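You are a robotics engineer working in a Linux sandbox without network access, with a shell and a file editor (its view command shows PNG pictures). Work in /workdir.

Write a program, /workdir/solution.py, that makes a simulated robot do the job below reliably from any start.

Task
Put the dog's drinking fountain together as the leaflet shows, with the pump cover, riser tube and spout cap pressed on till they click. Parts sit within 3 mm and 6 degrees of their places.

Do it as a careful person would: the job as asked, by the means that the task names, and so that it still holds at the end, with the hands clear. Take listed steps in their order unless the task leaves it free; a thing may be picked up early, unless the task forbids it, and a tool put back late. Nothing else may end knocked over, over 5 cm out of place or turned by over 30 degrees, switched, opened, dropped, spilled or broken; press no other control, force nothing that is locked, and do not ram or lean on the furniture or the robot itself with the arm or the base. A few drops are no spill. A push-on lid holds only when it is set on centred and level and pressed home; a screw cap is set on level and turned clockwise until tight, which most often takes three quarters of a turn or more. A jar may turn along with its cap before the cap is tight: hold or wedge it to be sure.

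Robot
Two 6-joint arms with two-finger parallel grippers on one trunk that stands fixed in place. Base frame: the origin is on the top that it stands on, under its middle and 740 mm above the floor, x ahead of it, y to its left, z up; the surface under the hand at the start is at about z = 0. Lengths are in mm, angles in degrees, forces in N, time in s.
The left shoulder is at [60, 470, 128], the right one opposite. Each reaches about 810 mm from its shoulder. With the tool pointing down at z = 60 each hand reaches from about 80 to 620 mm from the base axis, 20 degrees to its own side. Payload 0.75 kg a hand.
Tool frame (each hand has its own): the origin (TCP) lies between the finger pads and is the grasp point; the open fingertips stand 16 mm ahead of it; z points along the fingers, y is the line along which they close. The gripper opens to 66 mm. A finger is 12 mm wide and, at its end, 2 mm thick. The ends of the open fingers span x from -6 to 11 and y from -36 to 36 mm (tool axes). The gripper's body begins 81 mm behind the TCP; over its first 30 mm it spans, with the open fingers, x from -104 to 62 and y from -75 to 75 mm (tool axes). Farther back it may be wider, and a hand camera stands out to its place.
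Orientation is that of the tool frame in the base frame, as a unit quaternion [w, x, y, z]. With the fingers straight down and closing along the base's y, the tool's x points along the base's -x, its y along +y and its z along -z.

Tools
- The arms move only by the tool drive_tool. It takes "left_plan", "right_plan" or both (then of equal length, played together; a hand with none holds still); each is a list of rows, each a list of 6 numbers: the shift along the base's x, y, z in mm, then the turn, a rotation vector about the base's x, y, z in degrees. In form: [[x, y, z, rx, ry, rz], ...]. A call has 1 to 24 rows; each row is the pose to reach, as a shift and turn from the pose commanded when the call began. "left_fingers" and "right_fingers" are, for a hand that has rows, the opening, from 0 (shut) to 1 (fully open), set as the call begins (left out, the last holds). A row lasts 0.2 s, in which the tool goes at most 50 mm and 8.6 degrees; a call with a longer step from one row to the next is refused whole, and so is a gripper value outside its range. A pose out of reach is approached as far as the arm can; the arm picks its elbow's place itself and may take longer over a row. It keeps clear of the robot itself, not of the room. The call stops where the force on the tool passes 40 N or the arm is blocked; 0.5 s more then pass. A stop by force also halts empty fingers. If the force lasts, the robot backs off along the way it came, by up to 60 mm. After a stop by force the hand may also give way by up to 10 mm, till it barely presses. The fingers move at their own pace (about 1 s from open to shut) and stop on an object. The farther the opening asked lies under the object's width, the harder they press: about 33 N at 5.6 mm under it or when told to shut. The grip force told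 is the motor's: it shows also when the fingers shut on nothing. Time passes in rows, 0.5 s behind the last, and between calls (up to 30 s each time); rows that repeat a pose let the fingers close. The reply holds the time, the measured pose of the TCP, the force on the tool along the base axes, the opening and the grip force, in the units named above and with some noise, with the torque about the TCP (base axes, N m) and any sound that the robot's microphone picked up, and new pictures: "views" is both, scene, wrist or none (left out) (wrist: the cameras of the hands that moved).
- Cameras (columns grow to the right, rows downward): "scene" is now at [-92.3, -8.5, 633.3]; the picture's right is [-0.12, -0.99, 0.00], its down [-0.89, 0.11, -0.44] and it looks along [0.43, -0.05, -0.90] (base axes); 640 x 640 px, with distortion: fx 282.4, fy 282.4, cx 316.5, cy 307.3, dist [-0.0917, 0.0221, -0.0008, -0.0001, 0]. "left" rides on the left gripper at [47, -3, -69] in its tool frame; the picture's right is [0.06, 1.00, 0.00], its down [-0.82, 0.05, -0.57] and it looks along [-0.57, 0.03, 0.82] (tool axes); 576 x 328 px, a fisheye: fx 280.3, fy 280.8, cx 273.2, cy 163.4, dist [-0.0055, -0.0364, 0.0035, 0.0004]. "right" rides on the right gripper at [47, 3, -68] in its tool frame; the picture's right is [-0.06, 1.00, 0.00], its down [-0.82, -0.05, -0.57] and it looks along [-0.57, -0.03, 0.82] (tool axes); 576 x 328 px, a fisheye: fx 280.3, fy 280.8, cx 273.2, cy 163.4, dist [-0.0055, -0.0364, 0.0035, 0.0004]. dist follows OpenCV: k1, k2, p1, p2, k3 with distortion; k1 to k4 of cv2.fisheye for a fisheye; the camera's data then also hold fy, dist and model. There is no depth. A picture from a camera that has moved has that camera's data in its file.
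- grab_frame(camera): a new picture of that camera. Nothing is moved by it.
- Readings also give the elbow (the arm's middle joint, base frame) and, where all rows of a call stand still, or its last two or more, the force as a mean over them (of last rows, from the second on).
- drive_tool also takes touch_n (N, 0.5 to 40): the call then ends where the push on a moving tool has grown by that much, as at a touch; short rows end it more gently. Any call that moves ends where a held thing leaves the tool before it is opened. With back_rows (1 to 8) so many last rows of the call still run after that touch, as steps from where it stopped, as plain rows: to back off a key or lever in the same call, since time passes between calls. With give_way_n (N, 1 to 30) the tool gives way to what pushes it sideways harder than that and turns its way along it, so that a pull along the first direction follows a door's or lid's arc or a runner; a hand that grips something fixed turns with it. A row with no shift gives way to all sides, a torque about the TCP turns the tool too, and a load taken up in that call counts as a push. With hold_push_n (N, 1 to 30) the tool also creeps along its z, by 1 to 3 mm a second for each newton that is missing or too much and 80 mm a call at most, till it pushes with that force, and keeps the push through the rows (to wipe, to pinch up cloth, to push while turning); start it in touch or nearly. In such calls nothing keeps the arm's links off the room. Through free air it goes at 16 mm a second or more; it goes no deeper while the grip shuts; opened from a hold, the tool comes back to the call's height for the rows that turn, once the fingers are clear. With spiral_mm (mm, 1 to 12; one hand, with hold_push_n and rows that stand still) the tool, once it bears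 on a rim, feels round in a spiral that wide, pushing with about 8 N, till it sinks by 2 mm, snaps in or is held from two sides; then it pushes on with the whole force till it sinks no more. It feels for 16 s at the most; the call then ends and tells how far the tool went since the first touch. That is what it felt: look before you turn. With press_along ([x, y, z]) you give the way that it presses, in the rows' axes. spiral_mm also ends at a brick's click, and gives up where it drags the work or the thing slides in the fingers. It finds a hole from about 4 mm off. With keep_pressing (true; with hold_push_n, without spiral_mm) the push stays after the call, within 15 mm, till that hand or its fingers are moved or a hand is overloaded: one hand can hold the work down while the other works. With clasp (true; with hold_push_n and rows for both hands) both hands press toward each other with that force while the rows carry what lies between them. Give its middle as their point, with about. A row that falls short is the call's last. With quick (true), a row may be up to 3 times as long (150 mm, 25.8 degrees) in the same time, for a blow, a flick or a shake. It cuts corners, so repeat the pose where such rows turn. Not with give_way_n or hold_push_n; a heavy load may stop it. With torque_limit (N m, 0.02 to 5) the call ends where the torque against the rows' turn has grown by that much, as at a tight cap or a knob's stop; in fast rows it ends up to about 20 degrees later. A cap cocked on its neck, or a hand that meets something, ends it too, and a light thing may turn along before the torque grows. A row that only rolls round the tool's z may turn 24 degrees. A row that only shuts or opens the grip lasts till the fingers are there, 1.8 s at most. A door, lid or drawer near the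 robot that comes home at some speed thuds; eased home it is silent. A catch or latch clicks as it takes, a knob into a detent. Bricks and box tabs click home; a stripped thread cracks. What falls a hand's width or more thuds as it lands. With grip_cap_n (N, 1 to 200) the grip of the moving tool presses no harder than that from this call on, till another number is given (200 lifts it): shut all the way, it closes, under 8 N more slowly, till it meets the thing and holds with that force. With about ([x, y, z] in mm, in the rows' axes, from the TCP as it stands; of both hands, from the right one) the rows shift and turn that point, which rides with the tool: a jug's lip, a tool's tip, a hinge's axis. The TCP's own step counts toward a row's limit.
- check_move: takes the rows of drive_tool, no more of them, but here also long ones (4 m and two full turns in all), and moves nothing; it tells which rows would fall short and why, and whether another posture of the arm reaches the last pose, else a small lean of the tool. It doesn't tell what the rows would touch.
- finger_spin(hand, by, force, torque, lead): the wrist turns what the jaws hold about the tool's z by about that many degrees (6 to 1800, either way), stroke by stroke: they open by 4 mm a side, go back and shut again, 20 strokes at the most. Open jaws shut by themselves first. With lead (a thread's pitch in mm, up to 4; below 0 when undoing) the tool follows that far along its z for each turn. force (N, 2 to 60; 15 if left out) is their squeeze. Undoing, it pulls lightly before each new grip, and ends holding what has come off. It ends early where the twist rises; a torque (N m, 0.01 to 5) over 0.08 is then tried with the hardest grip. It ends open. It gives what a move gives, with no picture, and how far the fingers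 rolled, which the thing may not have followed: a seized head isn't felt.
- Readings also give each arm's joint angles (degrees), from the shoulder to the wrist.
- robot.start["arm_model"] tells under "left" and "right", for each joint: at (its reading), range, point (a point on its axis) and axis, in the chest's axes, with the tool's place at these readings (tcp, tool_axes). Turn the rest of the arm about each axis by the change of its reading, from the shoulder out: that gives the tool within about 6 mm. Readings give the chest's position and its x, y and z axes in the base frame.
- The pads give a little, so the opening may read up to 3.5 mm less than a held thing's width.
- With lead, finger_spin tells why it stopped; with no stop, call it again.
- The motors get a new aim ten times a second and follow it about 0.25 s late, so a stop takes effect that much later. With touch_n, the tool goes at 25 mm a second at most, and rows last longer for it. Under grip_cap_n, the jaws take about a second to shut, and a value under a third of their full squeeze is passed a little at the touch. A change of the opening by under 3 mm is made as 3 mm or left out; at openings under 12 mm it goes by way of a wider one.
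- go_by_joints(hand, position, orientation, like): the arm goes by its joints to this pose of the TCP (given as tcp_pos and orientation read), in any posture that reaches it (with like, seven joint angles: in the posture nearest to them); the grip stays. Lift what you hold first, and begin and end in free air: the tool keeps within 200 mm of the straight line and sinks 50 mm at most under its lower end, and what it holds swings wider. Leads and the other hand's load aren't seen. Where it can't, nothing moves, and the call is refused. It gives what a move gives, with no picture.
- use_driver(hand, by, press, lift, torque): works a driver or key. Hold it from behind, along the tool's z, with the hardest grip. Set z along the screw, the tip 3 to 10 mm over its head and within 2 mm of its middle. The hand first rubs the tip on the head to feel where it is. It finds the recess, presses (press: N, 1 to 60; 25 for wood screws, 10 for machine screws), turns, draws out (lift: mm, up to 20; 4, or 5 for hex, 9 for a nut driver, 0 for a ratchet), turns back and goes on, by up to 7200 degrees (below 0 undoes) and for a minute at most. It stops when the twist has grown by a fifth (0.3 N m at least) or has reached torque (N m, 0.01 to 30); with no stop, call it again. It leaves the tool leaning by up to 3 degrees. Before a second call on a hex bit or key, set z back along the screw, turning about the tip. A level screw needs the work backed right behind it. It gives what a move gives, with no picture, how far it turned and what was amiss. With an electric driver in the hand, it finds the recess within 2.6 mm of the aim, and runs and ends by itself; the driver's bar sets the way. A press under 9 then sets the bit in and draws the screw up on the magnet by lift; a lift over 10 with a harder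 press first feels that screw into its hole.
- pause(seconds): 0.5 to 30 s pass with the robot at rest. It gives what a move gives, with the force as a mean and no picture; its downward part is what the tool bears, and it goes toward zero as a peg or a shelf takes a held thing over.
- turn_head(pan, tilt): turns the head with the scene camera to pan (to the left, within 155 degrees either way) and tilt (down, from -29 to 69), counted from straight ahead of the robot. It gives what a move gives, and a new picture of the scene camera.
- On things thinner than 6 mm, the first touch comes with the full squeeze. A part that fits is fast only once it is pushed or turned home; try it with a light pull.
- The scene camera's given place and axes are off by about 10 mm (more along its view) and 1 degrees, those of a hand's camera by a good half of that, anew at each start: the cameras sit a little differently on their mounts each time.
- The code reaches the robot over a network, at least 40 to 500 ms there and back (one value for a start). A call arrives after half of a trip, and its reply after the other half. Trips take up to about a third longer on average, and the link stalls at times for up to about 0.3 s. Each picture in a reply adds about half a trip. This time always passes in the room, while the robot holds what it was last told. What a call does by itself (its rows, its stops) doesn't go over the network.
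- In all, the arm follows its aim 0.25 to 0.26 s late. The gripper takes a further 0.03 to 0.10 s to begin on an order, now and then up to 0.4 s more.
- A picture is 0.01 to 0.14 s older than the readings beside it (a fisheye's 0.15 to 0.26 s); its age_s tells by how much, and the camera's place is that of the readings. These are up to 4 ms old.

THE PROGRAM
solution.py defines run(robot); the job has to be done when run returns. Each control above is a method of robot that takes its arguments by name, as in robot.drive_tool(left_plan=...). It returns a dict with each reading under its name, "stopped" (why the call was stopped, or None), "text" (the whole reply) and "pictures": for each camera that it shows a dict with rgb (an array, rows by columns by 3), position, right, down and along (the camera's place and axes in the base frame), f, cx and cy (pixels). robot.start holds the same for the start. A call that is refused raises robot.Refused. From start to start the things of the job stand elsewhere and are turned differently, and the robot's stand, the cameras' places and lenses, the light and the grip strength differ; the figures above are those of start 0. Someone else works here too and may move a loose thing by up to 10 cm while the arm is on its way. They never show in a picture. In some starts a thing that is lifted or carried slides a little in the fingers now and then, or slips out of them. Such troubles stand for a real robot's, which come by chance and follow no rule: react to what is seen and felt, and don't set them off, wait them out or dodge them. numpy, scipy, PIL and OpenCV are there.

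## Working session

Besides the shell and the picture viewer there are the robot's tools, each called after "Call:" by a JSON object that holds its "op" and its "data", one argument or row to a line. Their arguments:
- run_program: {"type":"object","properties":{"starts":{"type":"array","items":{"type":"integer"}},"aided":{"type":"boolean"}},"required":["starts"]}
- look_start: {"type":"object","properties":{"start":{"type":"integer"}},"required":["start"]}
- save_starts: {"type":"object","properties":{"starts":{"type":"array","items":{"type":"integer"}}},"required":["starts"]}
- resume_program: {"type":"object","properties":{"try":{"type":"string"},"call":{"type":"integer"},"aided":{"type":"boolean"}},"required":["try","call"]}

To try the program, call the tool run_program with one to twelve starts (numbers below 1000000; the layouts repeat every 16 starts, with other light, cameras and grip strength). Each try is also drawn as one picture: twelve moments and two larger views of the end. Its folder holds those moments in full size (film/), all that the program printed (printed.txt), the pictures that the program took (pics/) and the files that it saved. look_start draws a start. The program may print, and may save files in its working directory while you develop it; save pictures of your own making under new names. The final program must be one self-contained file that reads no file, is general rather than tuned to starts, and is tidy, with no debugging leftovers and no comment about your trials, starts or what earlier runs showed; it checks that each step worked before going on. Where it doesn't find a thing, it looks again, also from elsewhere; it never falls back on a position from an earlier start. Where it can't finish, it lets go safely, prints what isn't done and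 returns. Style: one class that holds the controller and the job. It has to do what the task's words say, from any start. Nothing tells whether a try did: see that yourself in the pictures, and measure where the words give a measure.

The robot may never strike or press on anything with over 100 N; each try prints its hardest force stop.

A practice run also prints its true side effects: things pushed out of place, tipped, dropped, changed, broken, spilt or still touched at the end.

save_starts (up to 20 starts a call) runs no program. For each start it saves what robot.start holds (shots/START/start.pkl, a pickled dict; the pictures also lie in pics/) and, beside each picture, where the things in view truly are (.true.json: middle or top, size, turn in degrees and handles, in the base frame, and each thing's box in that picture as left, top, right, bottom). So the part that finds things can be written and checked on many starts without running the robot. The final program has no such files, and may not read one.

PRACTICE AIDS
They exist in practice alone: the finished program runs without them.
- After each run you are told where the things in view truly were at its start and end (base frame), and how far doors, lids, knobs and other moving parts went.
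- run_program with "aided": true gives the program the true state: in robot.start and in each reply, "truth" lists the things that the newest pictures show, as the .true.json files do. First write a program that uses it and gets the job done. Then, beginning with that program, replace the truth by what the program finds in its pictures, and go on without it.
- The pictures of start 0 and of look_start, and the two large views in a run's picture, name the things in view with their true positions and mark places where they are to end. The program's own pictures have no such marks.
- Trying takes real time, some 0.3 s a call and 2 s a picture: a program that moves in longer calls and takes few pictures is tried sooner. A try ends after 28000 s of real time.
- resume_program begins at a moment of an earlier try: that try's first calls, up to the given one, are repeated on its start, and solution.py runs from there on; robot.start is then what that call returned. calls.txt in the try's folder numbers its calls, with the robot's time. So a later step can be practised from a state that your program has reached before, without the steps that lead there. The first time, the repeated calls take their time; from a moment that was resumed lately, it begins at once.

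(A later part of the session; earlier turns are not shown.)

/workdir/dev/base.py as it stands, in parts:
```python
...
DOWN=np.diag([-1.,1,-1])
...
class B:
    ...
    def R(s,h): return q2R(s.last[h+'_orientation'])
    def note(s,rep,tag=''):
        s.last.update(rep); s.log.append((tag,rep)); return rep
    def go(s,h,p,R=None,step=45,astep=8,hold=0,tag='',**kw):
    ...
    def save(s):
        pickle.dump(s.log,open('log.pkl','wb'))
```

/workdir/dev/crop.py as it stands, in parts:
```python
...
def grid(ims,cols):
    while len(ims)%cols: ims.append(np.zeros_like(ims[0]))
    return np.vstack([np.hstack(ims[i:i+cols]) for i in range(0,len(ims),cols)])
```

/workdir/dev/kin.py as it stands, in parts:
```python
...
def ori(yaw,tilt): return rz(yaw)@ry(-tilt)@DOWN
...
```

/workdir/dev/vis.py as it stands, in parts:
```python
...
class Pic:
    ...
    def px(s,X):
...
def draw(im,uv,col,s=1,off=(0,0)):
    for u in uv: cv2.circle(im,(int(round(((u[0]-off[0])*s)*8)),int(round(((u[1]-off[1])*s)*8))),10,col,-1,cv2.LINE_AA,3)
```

```bash
cd /workdir; cat > dev/e5.py <<'E'
def run(robot):
    b=B(robot)
    b.go('left',[300,350,200],DOWN)
    b.go('right',[300,-350,200],DOWN)
    b.go('left',[200,230,200],ori(-80,50),hold=2)
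    for yaw in (0,90,-90):
        b.go('right',[200,-20,140],ori(80+yaw,0) ,hold=2)
        b.note(robot.drive_tool(left_plan=[[0]*6],views='both'),'gripper')
    b.go('left',[300,350,200],DOWN)
    b.go('right',[200,-60,170],ori(80,0))
    b.go('right',[300,-350,200],DOWN)
    b.note(robot.turn_head(pan=0,tilt=55),'scene')
    b.save()
E
cat dev/base.py dev/kin.py dev/e5.py > solution.py
```

```text
(no output)
```

Call:
{"op": "run_program", "data": {
  "starts": [2],
  "aided": true
}}

```text
start 2: the program ran to its end; ended at 32 s after 13 calls; force stops 0; side effects: none; picture: runs/007_start2/film.png
truly, at the start (base frame, mm): fountain basin middle [363.0, -105.0, 52.0], turned -93.0 degrees; fountain pump middle [149.0, -12.0, 22.0], turned 74.0 degrees; pump impeller middle [632.0, 94.0, 16.0], turned 170.0 degrees; foam sleeve middle [314.0, 61.0, 15.0], turned 19.0 degrees; filter tray middle [391.0, 248.0, 12.0], turned -90.0 degrees; carbon filter middle [356.0, -267.0, 9.0], turned 23.0 degrees; carbon filter middle [114.0, -194.0, 9.0], turned -95.0 degrees; steel lid middle [292.0, -467.0, 10.0], turned -121.0 degrees; pump cover middle [249.0, 264.0, 16.0], turned 151.0 degrees; riser tube middle [445.0, -267.0, 37.0], turned -103.0 degrees; spout cap middle [135.0, 122.0, 13.0], turned -64.0 degrees; leaflet middle [599.0, -182.0, 133.0], turned -86.0 degrees
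truly, at the end (base frame, mm): fountain basin middle [363.0, -105.0, 52.0], turned -93.0 degrees; fountain pump middle [149.0, -12.0, 22.0], turned 74.0 degrees; pump impeller middle [632.0, 94.0, 16.0], turned 170.0 degrees; foam sleeve middle [314.0, 61.0, 15.0], turned 19.0 degrees; filter tray middle [391.0, 248.0, 12.0], turned -90.0 degrees; carbon filter middle [356.0, -267.0, 9.0], turned 23.0 degrees; carbon filter middle [114.0, -194.0, 9.0], turned -95.0 degrees; steel lid middle [292.0, -467.0, 10.0], turned -121.0 degrees; pump cover middle [249.0, 264.0, 16.0], turned 151.0 degrees; riser tube middle [445.0, -267.0, 37.0], turned -103.0 degrees; spout cap middle [135.0, 122.0, 13.0], turned -64.0 degrees; leaflet middle [599.0, -182.0, 133.0], turned -86.0 degrees
STOPPED None ['row 11 (row 11: joint 6 at its end (1 is at the shoulder); short by 1.0 mm and 7.0 degrees)'] [199.8, -21.9, 142.2] [0.8, 0.2, 1.7]
```

```bash
cd /workdir; d=$(ls -d runs/*|tail -1); cat > dev/an6.py <<'E'
import sys,glob; sys.path.insert(0,'/workdir/dev')
from vis import *; from crop import grid
def q2R(q): return Rot.from_quat([q[1],q[2],q[3],q[0]]).as_matrix()
L=pickle.load(open(sys.argv[1]+'/log.pkl','rb')); I=[]
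def box(x0,x1,y0,y1,z0,z1):
    P=[]
    t=np.linspace(0,1,12)
    for a in (0,1):
        for b in (0,1):
            P+=[np.c_[t,0*t+a,0*t+b],np.c_[0*t+a,t,0*t+b],np.c_[0*t+a,0*t+b,t]]
    return np.vstack(P)*[x1-x0,y1-y0,z1-z0]+[x0,y0,z0]
for t,r in L:
    if t!='gripper': continue
    for c in ('left','scene'):
        pic=Pic(r['pictures'][c]); R=q2R(r['right_orientation']); p=np.array(r['right_tcp_pos'])
        m=pic.px((p-70*R[:,2]-pic.p)@pic.R); s=2.2 if c=='left' else 1.8; off=m-280/s
        im=cv2.warpAffine((255*(pic.rgb[...,::-1]/255.)**.5).astype(np.uint8),np.array([[s,0,-off[0]*s],[0,s,-off[1]*s]]),(560,560),flags=cv2.INTER_CUBIC)
        for P,col in ((box(-35,35,-75,75,-115,-81),(0,255,0)),(box(-104,-35,-25,25,-130,-81),(0,0,255)),(box(-4,8,-35,35,15,16),(255,255,0)),(box(40,55,-7,7,-76,-62),(255,0,255))):
            draw(im,pic.px((P@R.T+p-pic.p)@pic.R),col,s,off)
        I.append(im[::-1,::-1] if c=='left' else im)
cv2.imwrite('/workdir/pics/a.png',grid(I[0::2]+I[1::2],3))
E
python3 dev/an6.py $d
```

```text
(no output)
```

View /workdir/pics/a.png

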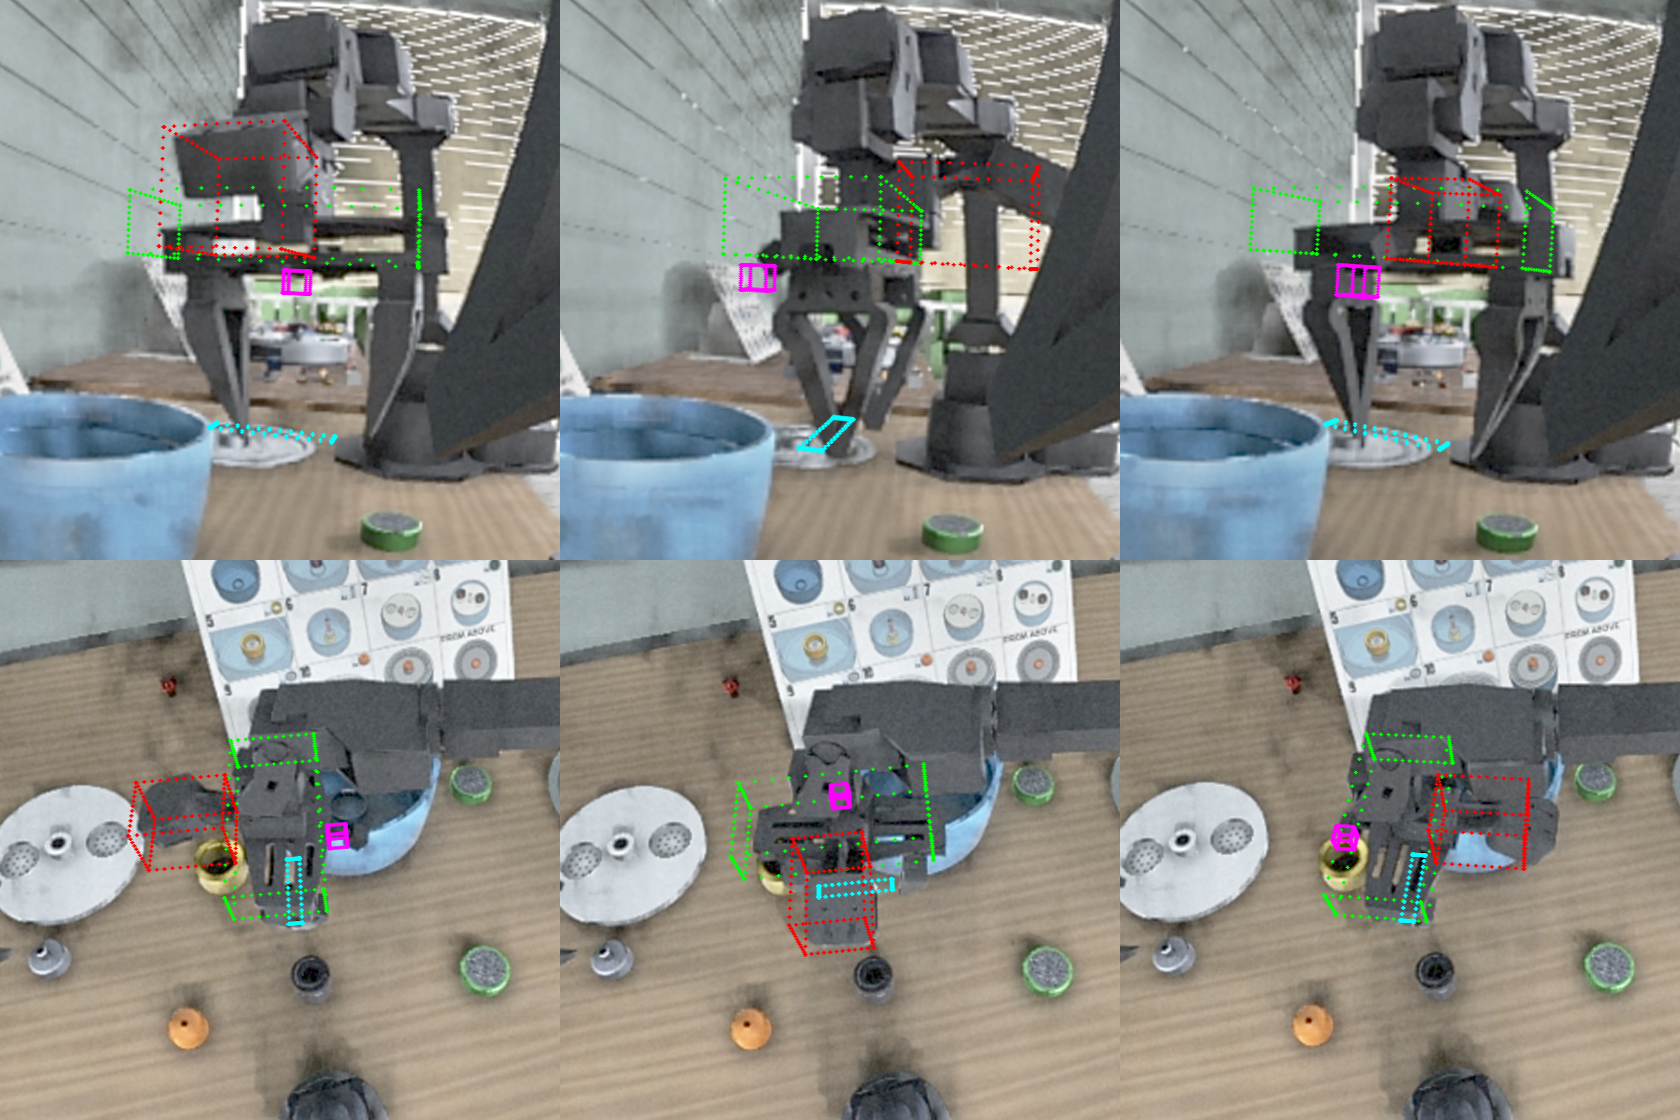

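```bash
cd /workdir; ls; ls dev runs; cat dev/base.py dev/kin.py dev/vis.py dev/prof0.py
```

```text
dev
pics
runs
shots
solution.py
start0
dev:
an1.py
an2.py
an3.py
an4.py
an5.py
an6.py
base.py
crop.py
e1.py
e2.py
e3.py
e4.py
e5.py
fitfing.py
fitlid.py
fitprof.py
kin.py
mont.py
prof0.py
vis.py

runs:
002_start0
003_start0
004_start8
005_start8
006_start9
007_start2
import numpy as np, pickle, os, time
from scipy.spatial.transform import Rotation as Rot
def q2R(q): return Rot.from_quat([q[1],q[2],q[3],q[0]]).as_matrix()
def R2q(R):
    q=Rot.from_matrix(R).as_quat(); return [float(q[3]),float(q[0]),float(q[1]),float(q[2])]
LOG=open("mylog.txt","a")
DOWN=np.diag([-1.,1,-1])
def rz(a): return Rot.from_euler('z',a,degrees=True).as_matrix()
def ry(a): return Rot.from_euler('y',a,degrees=True).as_matrix()
def rx(a): return Rot.from_euler('x',a,degrees=True).as_matrix()
class B:
    def __init__(s,robot):
        s.r=robot; s.last=dict(robot.start); s.log=[]
        s.cmd={h:(np.array(s.last[h+'_tcp_pos'],float),q2R(s.last[h+'_orientation'])) for h in('left','right')}
    def pos(s,h): return np.array(s.last[h+'_tcp_pos'],float)
    def R(s,h): return q2R(s.last[h+'_orientation'])
    def note(s,rep,tag=''):
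        s.last.update(rep); s.log.append((tag,rep)); return rep
    def go(s,h,p,R=None,step=45,astep=8,hold=0,tag='',**kw):
        p0,R0=s.cmd[h]; R=R0 if R is None else R; p=np.array(p,float)
        rv=Rot.from_matrix(R@R0.T).as_rotvec(degrees=True); d=p-p0
        n=max(1,int(np.ceil(max(np.linalg.norm(d)/step,np.linalg.norm(rv)/astep))))
        k=0
        while k<n:
            m=min(n-k,24-hold)
            rows=[list(map(float,np.r_[d,rv]*(i+1)/n)) for i in range(m)]
            k+=m
            if k==n: rows+=[rows[-1]]*hold
            a=dict(kw); 
            if k<n: a.pop('views',None)
            if 'fingers' in a: a[h+'_fingers']=a.pop('fingers')
            rep=s.note(s.r.drive_tool(**{h+'_plan':rows},**a),tag)
            short=[v for k_,v in rep.items() if 'out of reach' in k_]
            if rep['stopped'] or short: 
                print('STOPPED',rep['stopped'],short,rep[h+'_tcp_pos'],rep[h+'_force']); s.cmd[h]=(s.pos(h),s.R(h)); return rep
        s.cmd[h]=(p,R)
        e=Rot.from_matrix(s.R(h)@R.T).as_rotvec(degrees=True)
        print(tag,h,"cmd",p.round(1),'err',(s.pos(h)-p).round(1),e.round(1),'F',rep[h+'_force'],'J',rep[h+'_joint angles'],'open',rep[h+'_opening'],rep[h+'_grip_force'],'t',rep["time_s"],file=LOG,flush=True)
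        return rep
    def save(s):
        pickle.dump(s.log,open('log.pkl','wb'))
def ik(h,p,R):
    """angles (waist az, shoulder, elbow, roll, pitch, spin), margin"""
    sh=np.array([60.,470. if h=='left' else -470.,128.])
    w=np.asarray(p,float)-200*R[:,2]-sh
    az=np.arctan2(w[1],w[0]); r=np.hypot(w[0],w[1]); d=np.linalg.norm(w)
    a,b=305.9,300.
    c=(d*d-a*a-b*b)/(2*a*b)
    if abs(c)>1: return None
    el=np.arccos(c)
    up=np.arctan2(w[2],r)+np.arctan2(b*np.sin(el),a+b*np.cos(el))
    F=Rot.from_euler('ZY',[az,el-up]).as_matrix()
    T=F.T@np.c_[R[:,2],R[:,1],-R[:,0]]
    j4,j5,j6=Rot.from_matrix(T).as_euler('XYX',degrees=True)
    return np.array([np.degrees(az),90-np.degrees(up)-11.3,np.degrees(el)+11.3,j4,j5,j6])
def ok(h,p,R,m=3):
    j=ik(h,p,R)
    return j is not None and -100<j[1]<70-m and j[2]>36 and abs(j[3])<170 and j[4]<126-m and abs(j[5])<170
def azim(h,p):
    return np.degrees(np.arctan2(p[1]-(470 if h=='left' else -470),p[0]-60))
def ori(yaw,tilt): return rz(yaw)@ry(-tilt)@DOWN
def fk(h,j,jac=False):
    p=np.array([60.,470. if h=='left' else -470.,128.]); 
    A=rz(j[0]); pts=[p];ax=[np.array([0,0,1.])]
    pts.append(p); ax.append(A[:,1])
    A=A@ry(j[1]+11.3-90); p=p+305.9*A[:,0]; pts.append(p); ax.append(A[:,1])
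    A=A@ry(j[2]-11.3); p=p+300*A[:,0]; pts+= [p]*3; ax.append(A[:,0])
    A=A@rx(j[3]); ax.append(A[:,1]); A=A@ry(j[4]); ax.append(A[:,0]); A=A@rx(j[5])
    p=p+200*A[:,0]; R=np.c_[-A[:,2],A[:,1],A[:,0]]
    if jac: return p,R,np.array([np.r_[np.cross(a,p-q)/1000,a] for a,q in zip(ax,pts)]).T
    return p,R
import numpy as np, cv2, pickle, json
from scipy.spatial.transform import Rotation as Rot
from scipy.ndimage import map_coordinates
from scipy.optimize import least_squares
def rv(v): return Rot.from_rotvec(v).as_matrix()
class Pic:
    def __init__(s,d):
        s.d=d; s.rgb=d['rgb']; s.p=np.array(d['position'],float)
        U,_,V=np.linalg.svd(np.c_[d['right'],d['down'],d['along']]); s.R=U@V
        s.img=cv2.GaussianBlur(np.sqrt(s.rgb.astype(np.float32)+4)*16,(0,0),0.8)
    def px(s,X):
        d=s.d; k=d['dist']; r=np.hypot(X[...,0],X[...,1])+1e-9
        if d['model']=='fisheye':
            t=np.arctan2(r,X[...,2]); t2=t*t
            g=t*(1+t2*(k[0]+t2*(k[1]+t2*(k[2]+t2*k[3]))))/r
            x,y=X[...,0]*g,X[...,1]*g
        else:
            z=np.maximum(X[...,2],1e-3);a,b=X[...,0]/z,X[...,1]/z; r2=a*a+b*b
            g=1+r2*(k[0]+r2*(k[1]+r2*k[4]))
            x=a*g+2*k[2]*a*b+k[3]*(r2+2*a*a); y=b*g+k[2]*(r2+2*b*b)+2*k[3]*a*b
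        return np.stack([d['f']*x+d['cx'],d['fy']*y+d['cy']],-1)
    def ray(s,uv):
        d=s.d; K=np.array([[d['f'],0,d['cx']],[0,d['fy'],d['cy']],[0,0,1.]]); uv=np.asarray(uv,float).reshape(-1,2)
        if d['model']=='fisheye':
            k=d['dist']; a=(uv-[d['cx'],d['cy']])/[d['f'],d['fy']]; td=np.linalg.norm(a,axis=1)+1e-9; t=td.copy()
            for _ in range(20): t2=t*t; t=td/(1+t2*(k[0]+t2*(k[1]+t2*(k[2]+t2*k[3]))))
            return np.c_[a*(np.sin(t)/td)[:,None],np.cos(t)]
        a=cv2.undistortPoints(uv[:,None],K,np.array(d['dist']))[:,0]; v=np.c_[a,np.ones(len(a))]
        return v/np.linalg.norm(v,axis=1)[:,None]
def hidden(prof,P,C,eps=0.35):
    """P (n,3), C (3) in part frame"""
    D=C-P; L=np.linalg.norm(D,axis=1); dz=np.where(np.abs(D[:,2])<1e-3,1e-3,D[:,2])
    a=prof; b=np.roll(prof,-1,0); r0,z0=a[:,0],a[:,1]; dr,dh=b[:,0]-r0,b[:,1]-z0
    t0=(z0[None]-P[:,2:3])/dz[:,None]; t1=dh[None]/dz[:,None]
    x0=P[:,0:1]+t0*D[:,0:1]; y0=P[:,1:2]+t0*D[:,1:2]; x1=t1*D[:,0:1]; y1=t1*D[:,1:2]
    A=x1*x1+y1*y1-dr*dr; B=x0*x1+y0*y1-r0*dr; Cc=x0*x0+y0*y0-r0*r0
    A=np.where(np.abs(A)<1e-9,1e-9,A); disc=B*B-A*Cc; q=np.sqrt(np.maximum(disc,0)); out=np.zeros(len(P),bool)
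    for sg in (1,-1):
        s=(-B+sg*q)/A; t=t0+s*t1
        out|=((disc>0)&(s>=0)&(s<=1)&(t*L[:,None]>eps)&(t<1)).any(1)
    return out
def contour(prof,C,edges=None,n=48):
    """sample descriptors: (i,j,s,phi) -> point between vertices i,j; kind"""
    rho=np.hypot(C[0],C[1])+1e-6; pc=np.arctan2(C[1],C[0]); out=[]
    for i in (edges if edges is not None else range(len(prof))):
        if prof[i,0]>0.5:
            m=int(np.clip(prof[i,0]*3,24,140)); ph=pc+np.arange(m)*2*np.pi/m
            out.append(np.c_[np.full(m,i),np.full(m,i),np.zeros(m),ph])
    for i in range(len(prof)):
        j=(i+1)%len(prof); d=prof[j]-prof[i]; L=np.hypot(*d)
        if d[1]<3.5: continue
        nr,nz=d[1]/L,-d[0]/L; c=(nr*prof[i,0]+nz*(prof[i,1]-C[2]))/(nr*rho)
        if abs(c)<0.98:
            m=max(2,int(L/2.5)); s=(np.arange(m)+.5)/m
            for sg in (1,-1): out.append(np.c_[np.full(m,i),np.full(m,j),s,np.full(m,pc+sg*np.arccos(c))])
    return np.vstack(out)
def points(prof,S):
    i,j=S[:,0].astype(int),S[:,1].astype(int); rzz=prof[i]+(prof[j]-prof[i])*S[:,2:3]; c,s=np.cos(S[:,3]),np.sin(S[:,3])
    P=np.c_[rzz[:,0]*c,rzz[:,0]*s,rzz[:,1]]; d=prof[j]-prof[i]
    T=np.where((i==j)[:,None],np.c_[-s,c,0*s],np.c_[d[:,0]*c,d[:,0]*s,d[:,1]])
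    return P,T/np.linalg.norm(T,axis=1)[:,None]
def profile(pic,uv,N,w):
    o=np.arange(-w-1,w+1.01,0.5); g=uv[:,None]+N[:,None]*o[None,:,None]
    T=np.c_[-N[:,1],N[:,0]]; v=0
    for k in (-1.5,0,1.5):
        q=(g+k*T[:,None]).astype(np.float32)
        v=v+cv2.remap(pic.img,q[...,0],q[...,1],cv2.INTER_LINEAR,borderMode=cv2.BORDER_REPLICATE)/3
    return o[2:-2],np.linalg.norm(v[:,3:-1]-v[:,1:-3],axis=2)
def nearest_edge(pic,uv,N,w,thr=3.):
    o,G=profile(pic,uv,N,w)
    pk=(G[:,1:-1]>=G[:,:-2])&(G[:,1:-1]>G[:,2:])&(G[:,1:-1]>thr)
    sc=np.where(pk,np.sqrt(G[:,1:-1])*np.exp(-0.5*(o[1:-1]/(0.6*w))**2),0); k=sc.argmax(1)+1; r=np.arange(len(uv))
    a,b,c=G[r,k-1],G[r,k],G[r,k+1]
    return o[k]+0.25*(a-c)/np.minimum(a-2*b+c,-1e-6),np.where(sc.max(1)>0,b,0)
def draw(im,uv,col,s=1,off=(0,0)):
    for u in uv: cv2.circle(im,(int(round(((u[0]-off[0])*s)*8)),int(round(((u[1]-off[1])*s)*8))),10,col,-1,cv2.LINE_AA,3)
import numpy as np
PROF={
'fountain basin':[(0,0),(98,0),(106,104),(100.5,104),(99.3,75),(92,75),(84,6),(25,6),(25,13),(22,13),(20.8,11),(20.8,6),(0,6)],
'fountain pump':[(0,0),(20,0),(20,27),(20,29),(20,40),(16,40),(16,43),(15,44),(13,44),(13,40),(9,40),(7.5,38.5),(7.5,20),(0,20)],
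'pump impeller':[(0,0),(7,0),(7,18),(12,18),(12,20),(12,32),(0,32)],
'foam sleeve':[(21,0),(29,0),(29,30),(22,30),(21,28)],
'filter tray':[(9.5,0),(97,0),(97,11),(16,11),(16,24),(9.5,24)],
'carbon filter':[(0,0),(26,0),(26,16),(24.5,18),(22,18),(0,18)],
'steel lid':[(9.4,0),(99,0),(99,3),(106,3),(106,6),(94,6),(88,3),(82,3),(70,3),(20,5),(20,17),(17,20),(9.4,20)],
'pump cover':[(16,0),(20,0),(20,16),(18,18),(6,18),(6,31),(5,32),(4,32),(4,15),(16,15)],
'riser tube':[(6,0),(9,0),(9,72),(7.5,74),(6,74)],
'spout cap':[(9,0),(19,0),(19,16),(16,22.7),(3.7,26),(3.7,20),(9,20)],
}
PROF={k:np.array(v,float) for k,v in PROF.items()}
```

```bash
cd /workdir; cat dev/fitprof.py dev/fitfing.py dev/an4.py dev/mont.py dev/crop.py; cat solution.py | tail -80
```

```text
import sys; sys.path.insert(0,'/workdir/dev')
from vis import *; from prof0 import PROF; from crop import grid
np.set_printoptions(suppress=True,precision=1,linewidth=200)
L=pickle.load(open('/workdir/runs/004_start8/log.pkl','rb'))
def fmask(h):
    A=np.array([r['pictures'][h]['rgb'].max(2) for t,r in L if h in r.get('pictures',{})])
    m=(np.percentile(A,85,axis=0)<75).astype(np.uint8); m[:,205:355]=0
    return cv2.dilate(m,np.ones((9,9),np.uint8))
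FM={h:fmask(h) for h in('left','right')}
def obs(pic,h,prof,c,A,w,edges=None):
    C=A.T@(-c); S=contour(prof,C,edges); P,T=points(prof,S)
    v=~hidden(prof,P,C,0.6); X=P@A.T+c; uv=pic.px(X); d=pic.px(X+0.1*T@A.T)-uv
    N=np.c_[-d[:,1],d[:,0]]; N/=np.linalg.norm(N,axis=1)[:,None]+1e-9
    v&=(uv[:,0]>4)&(uv[:,0]<571)&(uv[:,1]>4)&(uv[:,1]<323)
    v[v]=FM[h][uv[v,1].astype(int),uv[v,0].astype(int)]==0
    S,uv,N=S[v],uv[v],N[v]; o,g=nearest_edge(pic,uv,N,w)
    return S,uv,N,o,g
def views(name):
    V=[]
    for t,r in L:
        if t==name and not r['stopped']:
            h=list(r['pictures'])[0]; pic=Pic(r['pictures'][h]); tr=min([x for x in r['truth'] if x['name']==name],key=lambda x:np.linalg.norm(np.array(x['centre'])-pic.p))
            c=np.array([*tr['centre'][:2],0]); az=np.arctan2(c[1]-(470 if h=='left' else -470),c[0]-60); u=rv([0,0,az])@np.radians([3.3,4.3,0] if h=='left' else [-2.6,0.3,0]); V.append([pic,h,pic.R.T@(c-pic.p),pic.R.T@rv([-u[1],u[0],0]),r])
    return V
def coarse(pic,h,prof,c,A,edges=None):
    best=None
    for dz in (0.92,0.96,1,1.04,1.08):
        c1=c*dz; S,uv,N,_,_=obs(pic,h,prof,c1,A,2,edges)
        gx=cv2.Sobel(pic.img,-1,1,0);gy=cv2.Sobel(pic.img,-1,0,1)
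        sh=np.stack(np.meshgrid(np.arange(-40,41,1.5),np.arange(-40,41,1.5)),-1).reshape(-1,2)
        q=(uv[None]+sh[:,None]).astype(np.float32)
        G=np.linalg.norm(cv2.remap(gx,q[...,0],q[...,1],1)*N[None,:,0:1]+cv2.remap(gy,q[...,0],q[...,1],1)*N[None,:,1:2],axis=2)
        sc=np.sqrt(G).mean(1); k=sc.argmax()
        if best is None or sc[k]>best[0]: best=(sc[k],c1,sh[k])
    _,c,sh=best; m=c+A[:,2]*prof[:,1].max()/2; r=pic.ray(pic.px(m)+sh)[0]
    return c+r*np.linalg.norm(m)-m
def fit(name,V,free,edges=None,ws=(8,6,5,4,4,3,3,2.5,2,2,2),tiltsig=3):
    prof0=PROF[name]; prof=prof0.copy(); A0=[v[3].copy() for v in V]
    for it,w in enumerate(ws):
        O=[obs(v[0],v[1],prof,v[2],v[3],w,edges) for v in V]; fr=free if it>=3 else []
        def unpack(x):
            p=prof.copy()
            for k,(ax,idx) in enumerate(fr): p[list(idx),ax]+=x[5*len(V)+k]
            return p,[(v[2]+x[5*i:5*i+3],v[3]@rv([x[5*i+3]/57,x[5*i+4]/57,0])) for i,v in enumerate(V)]
        def res(x):
            p,Q=unpack(x); out=[]
            for v,(c,A),(S,uv,N,o,g),a0 in zip(V,Q,O,A0):
                u=v[0].px(points(p,S)[0]@A.T+c); out.append((((u-uv)*N).sum(1)-o)*np.minimum(g/12,1))
                out.append((a0.T@A[:,2])[:2]*57/tiltsig)
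            out.append((p-prof0).ravel()/5)
            return np.concatenate(out)
        x=least_squares(res,np.zeros(5*len(V)+len(fr)),loss='soft_l1',f_scale=0.5,max_nfev=8).x
        prof,Q=unpack(x)
        for v,(c,A) in zip(V,Q): v[2],v[3]=c,A
    return prof
def show(name,V,prof,edges=None,out=420,gamma=.6):
    I=[]
    for pic,h,c,A,r in V:
        S,uv,N,o,g=obs(pic,h,prof,c,A,2,edges); m=(uv.max(0)+uv.min(0))/2; half=(uv.max(0)-uv.min(0)).max()/2+6; s=out/2/half; off=m-half
        im=cv2.warpAffine(pic.rgb[...,::-1].copy(),np.array([[s,0,-off[0]*s],[0,s,-off[1]*s]]),(out,out),flags=cv2.INTER_CUBIC)
        im=(255*(im/255.)**gamma).astype(np.uint8); good=(g>0)&(np.abs(o)<0.8)
        draw(im,uv[good],(0,255,0),s,off); draw(im,uv[~good],(0,0,255),s,off); I.append(im[::-1,::-1])
    return I
FREE={
'fountain pump':[(0,(5,6)),(1,(6,)),(0,(7,)),(0,(8,9)),(0,(10,)),(0,(11,12)),(1,(11,))],
'pump cover':[(1,(2,)),(0,(3,)),(1,(3,4)),(0,(4,5)),(1,(5,)),(0,(6,)),(0,(7,8))],
'spout cap':[(1,(2,)),(0,(3,)),(1,(3,)),(0,(4,5))],
'riser tube':[(0,(0,4))],
'foam sleeve':[(0,(3,)),(0,(0,4)),(1,(4,))],
'carbon filter':[(1,(2,)),(0,(3,)),(0,(4,))],
'filter tray':[(1,(2,3)),(0,(3,4)),(0,(0,5))],
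'pump impeller':[(0,(1,2)),(1,(2,3)),(1,(4,))],
'steel lid':[(1,(3,)),(1,(4,5)),(0,(5,)),(0,(6,)),(1,(6,7)),(0,(7,)),(1,(8,)),(0,(8,9)),(1,(9,10)),(0,(10,)),(0,(11,)),(0,(0,12))],
'fountain basin':[(0,(3,)),(0,(4,)),(1,(4,5)),(0,(5,)),(0,(6,)),(1,(6,7,11,12)),(0,(7,8)),(1,(8,9)),(0,(9,)),(0,(10,11)),(1,(10,))],
}
if __name__=='__main__':
    I=[];OUT=int(sys.argv[1]);NV=int(sys.argv[2])
    for name in sys.argv[3:]:
        name=[k for k in PROF if name in k][0]; V=views(name)
        for v in V: v[2]=coarse(v[0],v[1],PROF[name],v[2],v[3])
        p=fit(name,V,FREE[name]); print(name,[tuple(map(float,x.round(1))) for x in p])
        for v in V: print('   up in read base',np.degrees(v[0].R@v[3][:,2])[:2],'pos',v[0].R@v[2]+v[0].p)
        I+=(show(name,V,p,out=OUT)*2)[:NV]
    cv2.imwrite('/workdir/pics/a.png',grid(I,NV))
import sys; sys.path.insert(0,'/workdir/dev')
from vis import *; from crop import grid
np.set_printoptions(suppress=True,precision=2,linewidth=200)
def q2R(q): return Rot.from_quat([q[1],q[2],q[3],q[0]]).as_matrix()
def mount(r,h):
    pic=Pic(r['pictures'][h]); R=q2R(r[h+'_orientation']); return pic,R.T@(pic.p-r[h+'_tcp_pos']),R.T@pic.R
sets=[]
L=pickle.load(open('/workdir/runs/006_start9/log.pkl','rb'))
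sets.append([(*mount(r,'left'),r['left_opening']) for t,r in L if t=='fing' and r['left_opening']>5]); print([x[3] for x in sets[0]])
for s in range(16):
    r=pickle.load(open(f'/workdir/shots/{s}/start.pkl','rb'))
    for h in ('left','right'): sets.append([(*mount(r,h),r[h+'_opening'])])
for s in sets[1:9]: print(s[0][1],Rot.from_matrix(s[0][2]).as_euler('xyz',degrees=True),s[0][0].d['f'],s[0][0].d['cx'],s[0][0].d['cy'])
# corners: outer near back, outer near tip, inner near tip, inner far tip, inner far back
G0=np.array([(21,20,-30),(8,1,16),(8,0,16),(-3,0,16),(-15,0,-30)],float)
def samples(G,w):
    P=[];T=[]
    for sg in (1,-1):
        Q=(G+[0,w/2,0])*[1,sg,1]
        for i,j,n,a,b in ((0,1,30,0.1,.97),(2,3,6,.2,.8),(3,4,30,.04,.8)):
            t=np.linspace(a,b,n)[:,None]; P.append(Q[i]+t*(Q[j]-Q[i])); T.append(np.tile(sg*(Q[j]-Q[i])/np.linalg.norm(Q[j]-Q[i]),(n,1)))
    return np.vstack(P),np.vstack(T)
def proj(v,x,P): return v[0].px((P-v[1]-x[:3])@(v[2]@rv(x[3:6]/57.3)))
def ob(v,x,G,w):
    P,T=samples(G,v[3]); uv=proj(v,x,P); d=proj(v,x,P+.1*T)-uv; N=np.c_[-d[:,1],d[:,0]]; N/=np.linalg.norm(N,axis=1)[:,None]
    o=np.arange(-w-1,w+1.01,.5); g=(uv[:,None]+N[:,None]*o[None,:,None]).astype(np.float32)
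    val=cv2.remap(v[0].img,g[...,0],g[...,1],1,borderMode=cv2.BORDER_REPLICATE).max(2)
    Gd=(val[:,3:-1]-val[:,1:-3])*SG; o=o[2:-2]; k=np.clip((Gd*np.exp(-.5*(o/w)**2)).argmax(1),1,len(o)-2); r=np.arange(len(uv)); a,b,c=Gd[r,k-1],Gd[r,k],Gd[r,k+1]
    return uv,N,o[k]+np.clip(.25*(a-c)/np.minimum(a-2*b+c,-1e-6),-.5,.5),np.clip(b/10,0,1)
SG=1
def shp(y):
    G=G0.copy(); G[0,:2]+=y[0:2]; G[1,0]+=y[2]; G[2,0]+=y[2]; G[1,1]+=y[3]; G[3,0]+=y[4]; G[4,:2]+=y[5:7]; G[1:,1]+=y[7]; return G
if __name__=='__main__':
    X=np.zeros((len(sets),6)); y=np.zeros(8)
    def coarse(v):
        best=(-1e9,)
        g=v[0].img.max(2)
        for dz in range(-18,19,3):
          for dx in np.arange(-9,9.1,1):
            for dy in np.arange(-9,9.1,1):
                x=np.r_[v[2]@[dx,dy,dz],0,0,0]; P,T=samples(G0,v[3]); P=P[::2];T=T[::2]; uv=proj(v,x,P); d=proj(v,x,P+.1*T)-uv; N=np.c_[-d[:,1],d[:,0]]; N/=np.linalg.norm(N,axis=1)[:,None]
                q=np.stack([uv+4*N,uv-4*N]).astype(np.float32); val=cv2.remap(g,q[...,0],q[...,1],1); sc=np.clip(val[0]-val[1],-30,30).mean()
                if sc>best[0]: best=(sc,x)
        return best
    import os
    if os.path.exists('/tmp/X.npy'): X=np.load('/tmp/X.npy')
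    else:
        X=np.array([coarse(s[0])[1] for s in sets]); np.save('/tmp/X.npy',X)
    for w in (12,10,8,6,5,3,2,2,2):
        O=[[ob(v,x,shp(y),w) for v in s] for s,x in zip(sets,X)]
        def res(p):
            X=p[8:].reshape(-1,6); G=shp(p[:8]); out=[]
            for s,x,Os in zip(sets,X,O):
                for v,(uv,N,o,g) in zip(s,Os): out.append((((proj(v,x,samples(G,v[3])[0])-uv)*N).sum(1)-o)*g/(w/2))
                out.append(np.r_[s[0][2].T@x[:3],x[3:]]/[3,3,7,.5,.5,.5]*.4)
            return np.concatenate(out+[p[:8]/20])
        import scipy.sparse as sp
        n=[132*len(s)+6 for s in sets]; S=sp.lil_matrix((sum(n)+8,8+6*len(sets))); S[:,:8]=1; k=0
        for i,m in enumerate(n): S[k:k+m,8+6*i:14+6*i]=1; k+=m
        p=least_squares(res,np.r_[y,X.ravel()],jac_sparsity=S,loss='soft_l1',f_scale=.5,max_nfev=12).x; y=p[:8]; X=p[8:].reshape(-1,6)
    print(shp(y)); X_=X.copy(); X_[:,:3]=[s[0][2].T@x[:3] for s,x in zip(sets,X)]; print(X_[:12],X_.std(0)); print('mean',X[1::2].mean(0),X[2::2].mean(0),'sd',X.std(0)); print([round(float(np.median(np.abs(o[0][2]))),2) for o in O])
    I=[]
    for v,x in [(v,X[0]) for v in sets[0][:4]]+[(s[0],x) for s,x in list(zip(sets,X))[1:3]]:
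        im=cv2.resize((255*(v[0].rgb[...,::-1]/255.)**.6).astype(np.uint8),None,fx=1.4,fy=1.4); uv,N,o,g=ob(v,x,shp(y),2)
        draw(im,uv[np.abs(o)<.7]+.15,(0,255,0),1.4); draw(im,uv[np.abs(o)>=.7]+.15,(0,0,255),1.4); I.append(im[100:])
    cv2.imwrite('/workdir/pics/a.png',grid(I,2))
import sys; sys.path.insert(0,'/workdir/dev')
from vis import *
exec(open('/workdir/dev/base.py').read().replace('"mylog.txt"','"/dev/null"').replace('class B','class B_')); exec(open('/workdir/dev/kin.py').read())
np.set_printoptions(suppress=True,precision=2,linewidth=200)
D=pickle.load(open('/tmp/D.pkl','rb'))
def cam(h,d,x):
    r=d[3]; p=np.array(r[h+'_tcp_pos']); R=q2R(r[h+'_orientation']); j=ik(h,p,R)
    mp=R.T@(d[4]-p); mR=R.T@d[5]
    a=np.radians([j[1]+11.3-90,j[1]+j[2]-90,j[1]+j[2]+j[4]-90]); c=np.cos(a)
    g=np.array([0,c[0]*.6+c[1]*.35+.08*c[2],c[1]*.8+.2*c[2],0,c[2],0])
    j=j+x[:6]+g*[0,x[6],x[7],0,x[8],0]
    p,R=fk(h,j); sh=np.array([60.,470. if h=='left' else -470.,0]); Bm=rv(np.r_[x[18:20],0]/57.3); p=Bm@(p-sh)+sh+x[15:18]; R=Bm@R
    return p+R@(mp+x[9:12]),R@mR@rv(x[12:15]/57.3)
for k in D:
    h='left' if k=='left' else 'right'
    for label,sig in (('offs',[2]*6+[1e-3]*3+[6]*3+[.6]*3+[1e-3]*5),('offs+flex',[2]*6+[2]*3+[6]*3+[.6]*3+[1e-3]*5),('all',[2]*6+[2]*3+[6]*3+[.6]*3+[8]*3+[1]*2)):
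        def res(x,raw=False):
            out=[]
            for d in D[k]:
                p,R=cam(h,d,x); big=d[0] in('fountain basin','filter tray','steel lid')
                e=np.r_[p+R@d[1]-d[6],np.degrees(R@d[2])[:2]]; out.append(e if raw else e/([.5,.5,.7,.3,.3] if big else [.6,.6,1.2,1,1]))
            return np.array(out) if raw else np.r_[np.ravel(out),x/sig]
        x=least_squares(res,np.zeros(20),loss='soft_l1',x_scale=sig).x; e=res(x,True)
        print(k,len(e),label,'mad',np.median(np.abs(e),0)*1.48,'\n   dq',x[:6],'flex',x[6:9],'mount',x[9:15],'base',x[15:])
import sys,glob
from PIL import Image, ImageDraw
def mont(files,out,cols=3,scale=1,rot=0):
    ims=[Image.open(f).convert('RGB').rotate(rot) for f in files]
    w=max(i.width for i in ims);h=max(i.height for i in ims)
    w=int(w*scale);h=int(h*scale)
    M=Image.new('RGB',(w*cols,h*((len(ims)+cols-1)//cols)))
    for k,(i,f) in enumerate(zip(ims,files)):
        i=i.resize((int(i.width*scale),int(i.height*scale)),Image.LANCZOS)
        ImageDraw.Draw(i).text((3,3),f.split('/')[-1],fill=(255,255,0))
        M.paste(i,(w*(k%cols),h*(k//cols)))
    M.save(out)
if __name__=='__main__':
    mont(sys.argv[5:],sys.argv[1],int(sys.argv[2]),float(sys.argv[3]),int(sys.argv[4]))
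import sys, numpy as np, cv2
def crop(f,cx,cy,half,out=420,gamma=1.0,rot=True):
    im=cv2.imread(f)
    if rot: im=im[::-1,::-1]
    s=out/(2*half)
    M=np.array([[s,0,out/2-s*cx],[0,s,out/2-s*cy]])
    c=cv2.warpAffine(np.ascontiguousarray(im),M,(out,out),flags=cv2.INTER_CUBIC)
    return (255*(c/255.)**gamma).astype(np.uint8)
def grid(ims,cols):
    while len(ims)%cols: ims.append(np.zeros_like(ims[0]))
    return np.vstack([np.hstack(ims[i:i+cols]) for i in range(0,len(ims),cols)])
    q=Rot.from_matrix(R).as_quat(); return [float(q[3]),float(q[0]),float(q[1]),float(q[2])]
LOG=open("mylog.txt","a")
DOWN=np.diag([-1.,1,-1])
def rz(a): return Rot.from_euler('z',a,degrees=True).as_matrix()
def ry(a): return Rot.from_euler('y',a,degrees=True).as_matrix()
def rx(a): return Rot.from_euler('x',a,degrees=True).as_matrix()
class B:
    def __init__(s,robot):
        s.r=robot; s.last=dict(robot.start); s.log=[]
        s.cmd={h:(np.array(s.last[h+'_tcp_pos'],float),q2R(s.last[h+'_orientation'])) for h in('left','right')}
    def pos(s,h): return np.array(s.last[h+'_tcp_pos'],float)
    def R(s,h): return q2R(s.last[h+'_orientation'])
    def note(s,rep,tag=''):
        s.last.update(rep); s.log.append((tag,rep)); return rep
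    def go(s,h,p,R=None,step=45,astep=8,hold=0,tag='',**kw):
        p0,R0=s.cmd[h]; R=R0 if R is None else R; p=np.array(p,float)
        rv=Rot.from_matrix(R@R0.T).as_rotvec(degrees=True); d=p-p0
        n=max(1,int(np.ceil(max(np.linalg.norm(d)/step,np.linalg.norm(rv)/astep))))
        k=0
        while k<n:
            m=min(n-k,24-hold)
            rows=[list(map(float,np.r_[d,rv]*(i+1)/n)) for i in range(m)]
            k+=m
            if k==n: rows+=[rows[-1]]*hold
            a=dict(kw); 
            if k<n: a.pop('views',None)
            if 'fingers' in a: a[h+'_fingers']=a.pop('fingers')
            rep=s.note(s.r.drive_tool(**{h+'_plan':rows},**a),tag)
            short=[v for k_,v in rep.items() if 'out of reach' in k_]
            if rep['stopped'] or short: 
                print('STOPPED',rep['stopped'],short,rep[h+'_tcp_pos'],rep[h+'_force']); s.cmd[h]=(s.pos(h),s.R(h)); return rep
        s.cmd[h]=(p,R)
        e=Rot.from_matrix(s.R(h)@R.T).as_rotvec(degrees=True)
        print(tag,h,"cmd",p.round(1),'err',(s.pos(h)-p).round(1),e.round(1),'F',rep[h+'_force'],'J',rep[h+'_joint angles'],'open',rep[h+'_opening'],rep[h+'_grip_force'],'t',rep["time_s"],file=LOG,flush=True)
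        return rep
    def save(s):
        pickle.dump(s.log,open('log.pkl','wb'))
def ik(h,p,R):
    """angles (waist az, shoulder, elbow, roll, pitch, spin), margin"""
    sh=np.array([60.,470. if h=='left' else -470.,128.])
    w=np.asarray(p,float)-200*R[:,2]-sh
    az=np.arctan2(w[1],w[0]); r=np.hypot(w[0],w[1]); d=np.linalg.norm(w)
    a,b=305.9,300.
    c=(d*d-a*a-b*b)/(2*a*b)
    if abs(c)>1: return None
    el=np.arccos(c)
    up=np.arctan2(w[2],r)+np.arctan2(b*np.sin(el),a+b*np.cos(el))
    F=Rot.from_euler('ZY',[az,el-up]).as_matrix()
    T=F.T@np.c_[R[:,2],R[:,1],-R[:,0]]
    j4,j5,j6=Rot.from_matrix(T).as_euler('XYX',degrees=True)
    return np.array([np.degrees(az),90-np.degrees(up)-11.3,np.degrees(el)+11.3,j4,j5,j6])
def ok(h,p,R,m=3):
    j=ik(h,p,R)
    return j is not None and -100<j[1]<70-m and j[2]>36 and abs(j[3])<170 and j[4]<126-m and abs(j[5])<170
def azim(h,p):
    return np.degrees(np.arctan2(p[1]-(470 if h=='left' else -470),p[0]-60))
def ori(yaw,tilt): return rz(yaw)@ry(-tilt)@DOWN
def fk(h,j,jac=False):
    p=np.array([60.,470. if h=='left' else -470.,128.]); 
    A=rz(j[0]); pts=[p];ax=[np.array([0,0,1.])]
    pts.append(p); ax.append(A[:,1])
    A=A@ry(j[1]+11.3-90); p=p+305.9*A[:,0]; pts.append(p); ax.append(A[:,1])
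    A=A@ry(j[2]-11.3); p=p+300*A[:,0]; pts+= [p]*3; ax.append(A[:,0])
    A=A@rx(j[3]); ax.append(A[:,1]); A=A@ry(j[4]); ax.append(A[:,0]); A=A@rx(j[5])
    p=p+200*A[:,0]; R=np.c_[-A[:,2],A[:,1],A[:,0]]
    if jac: return p,R,np.array([np.r_[np.cross(a,p-q)/1000,a] for a,q in zip(ax,pts)]).T
    return p,R
def run(robot):
    b=B(robot)
    b.go('left',[300,350,200],DOWN)
    b.go('right',[300,-350,200],DOWN)
    b.go('left',[200,230,200],ori(-80,50),hold=2)
    for yaw in (0,90,-90):
        b.go('right',[200,-20,140],ori(80+yaw,0) ,hold=2)
        b.note(robot.drive_tool(left_plan=[[0]*6],views='both'),'gripper')
    b.go('left',[300,350,200],DOWN)
    b.go('right',[200,-60,170],ori(80,0))
    b.go('right',[300,-350,200],DOWN)
    b.note(robot.turn_head(pan=0,tilt=55),'scene')
    b.save()
```

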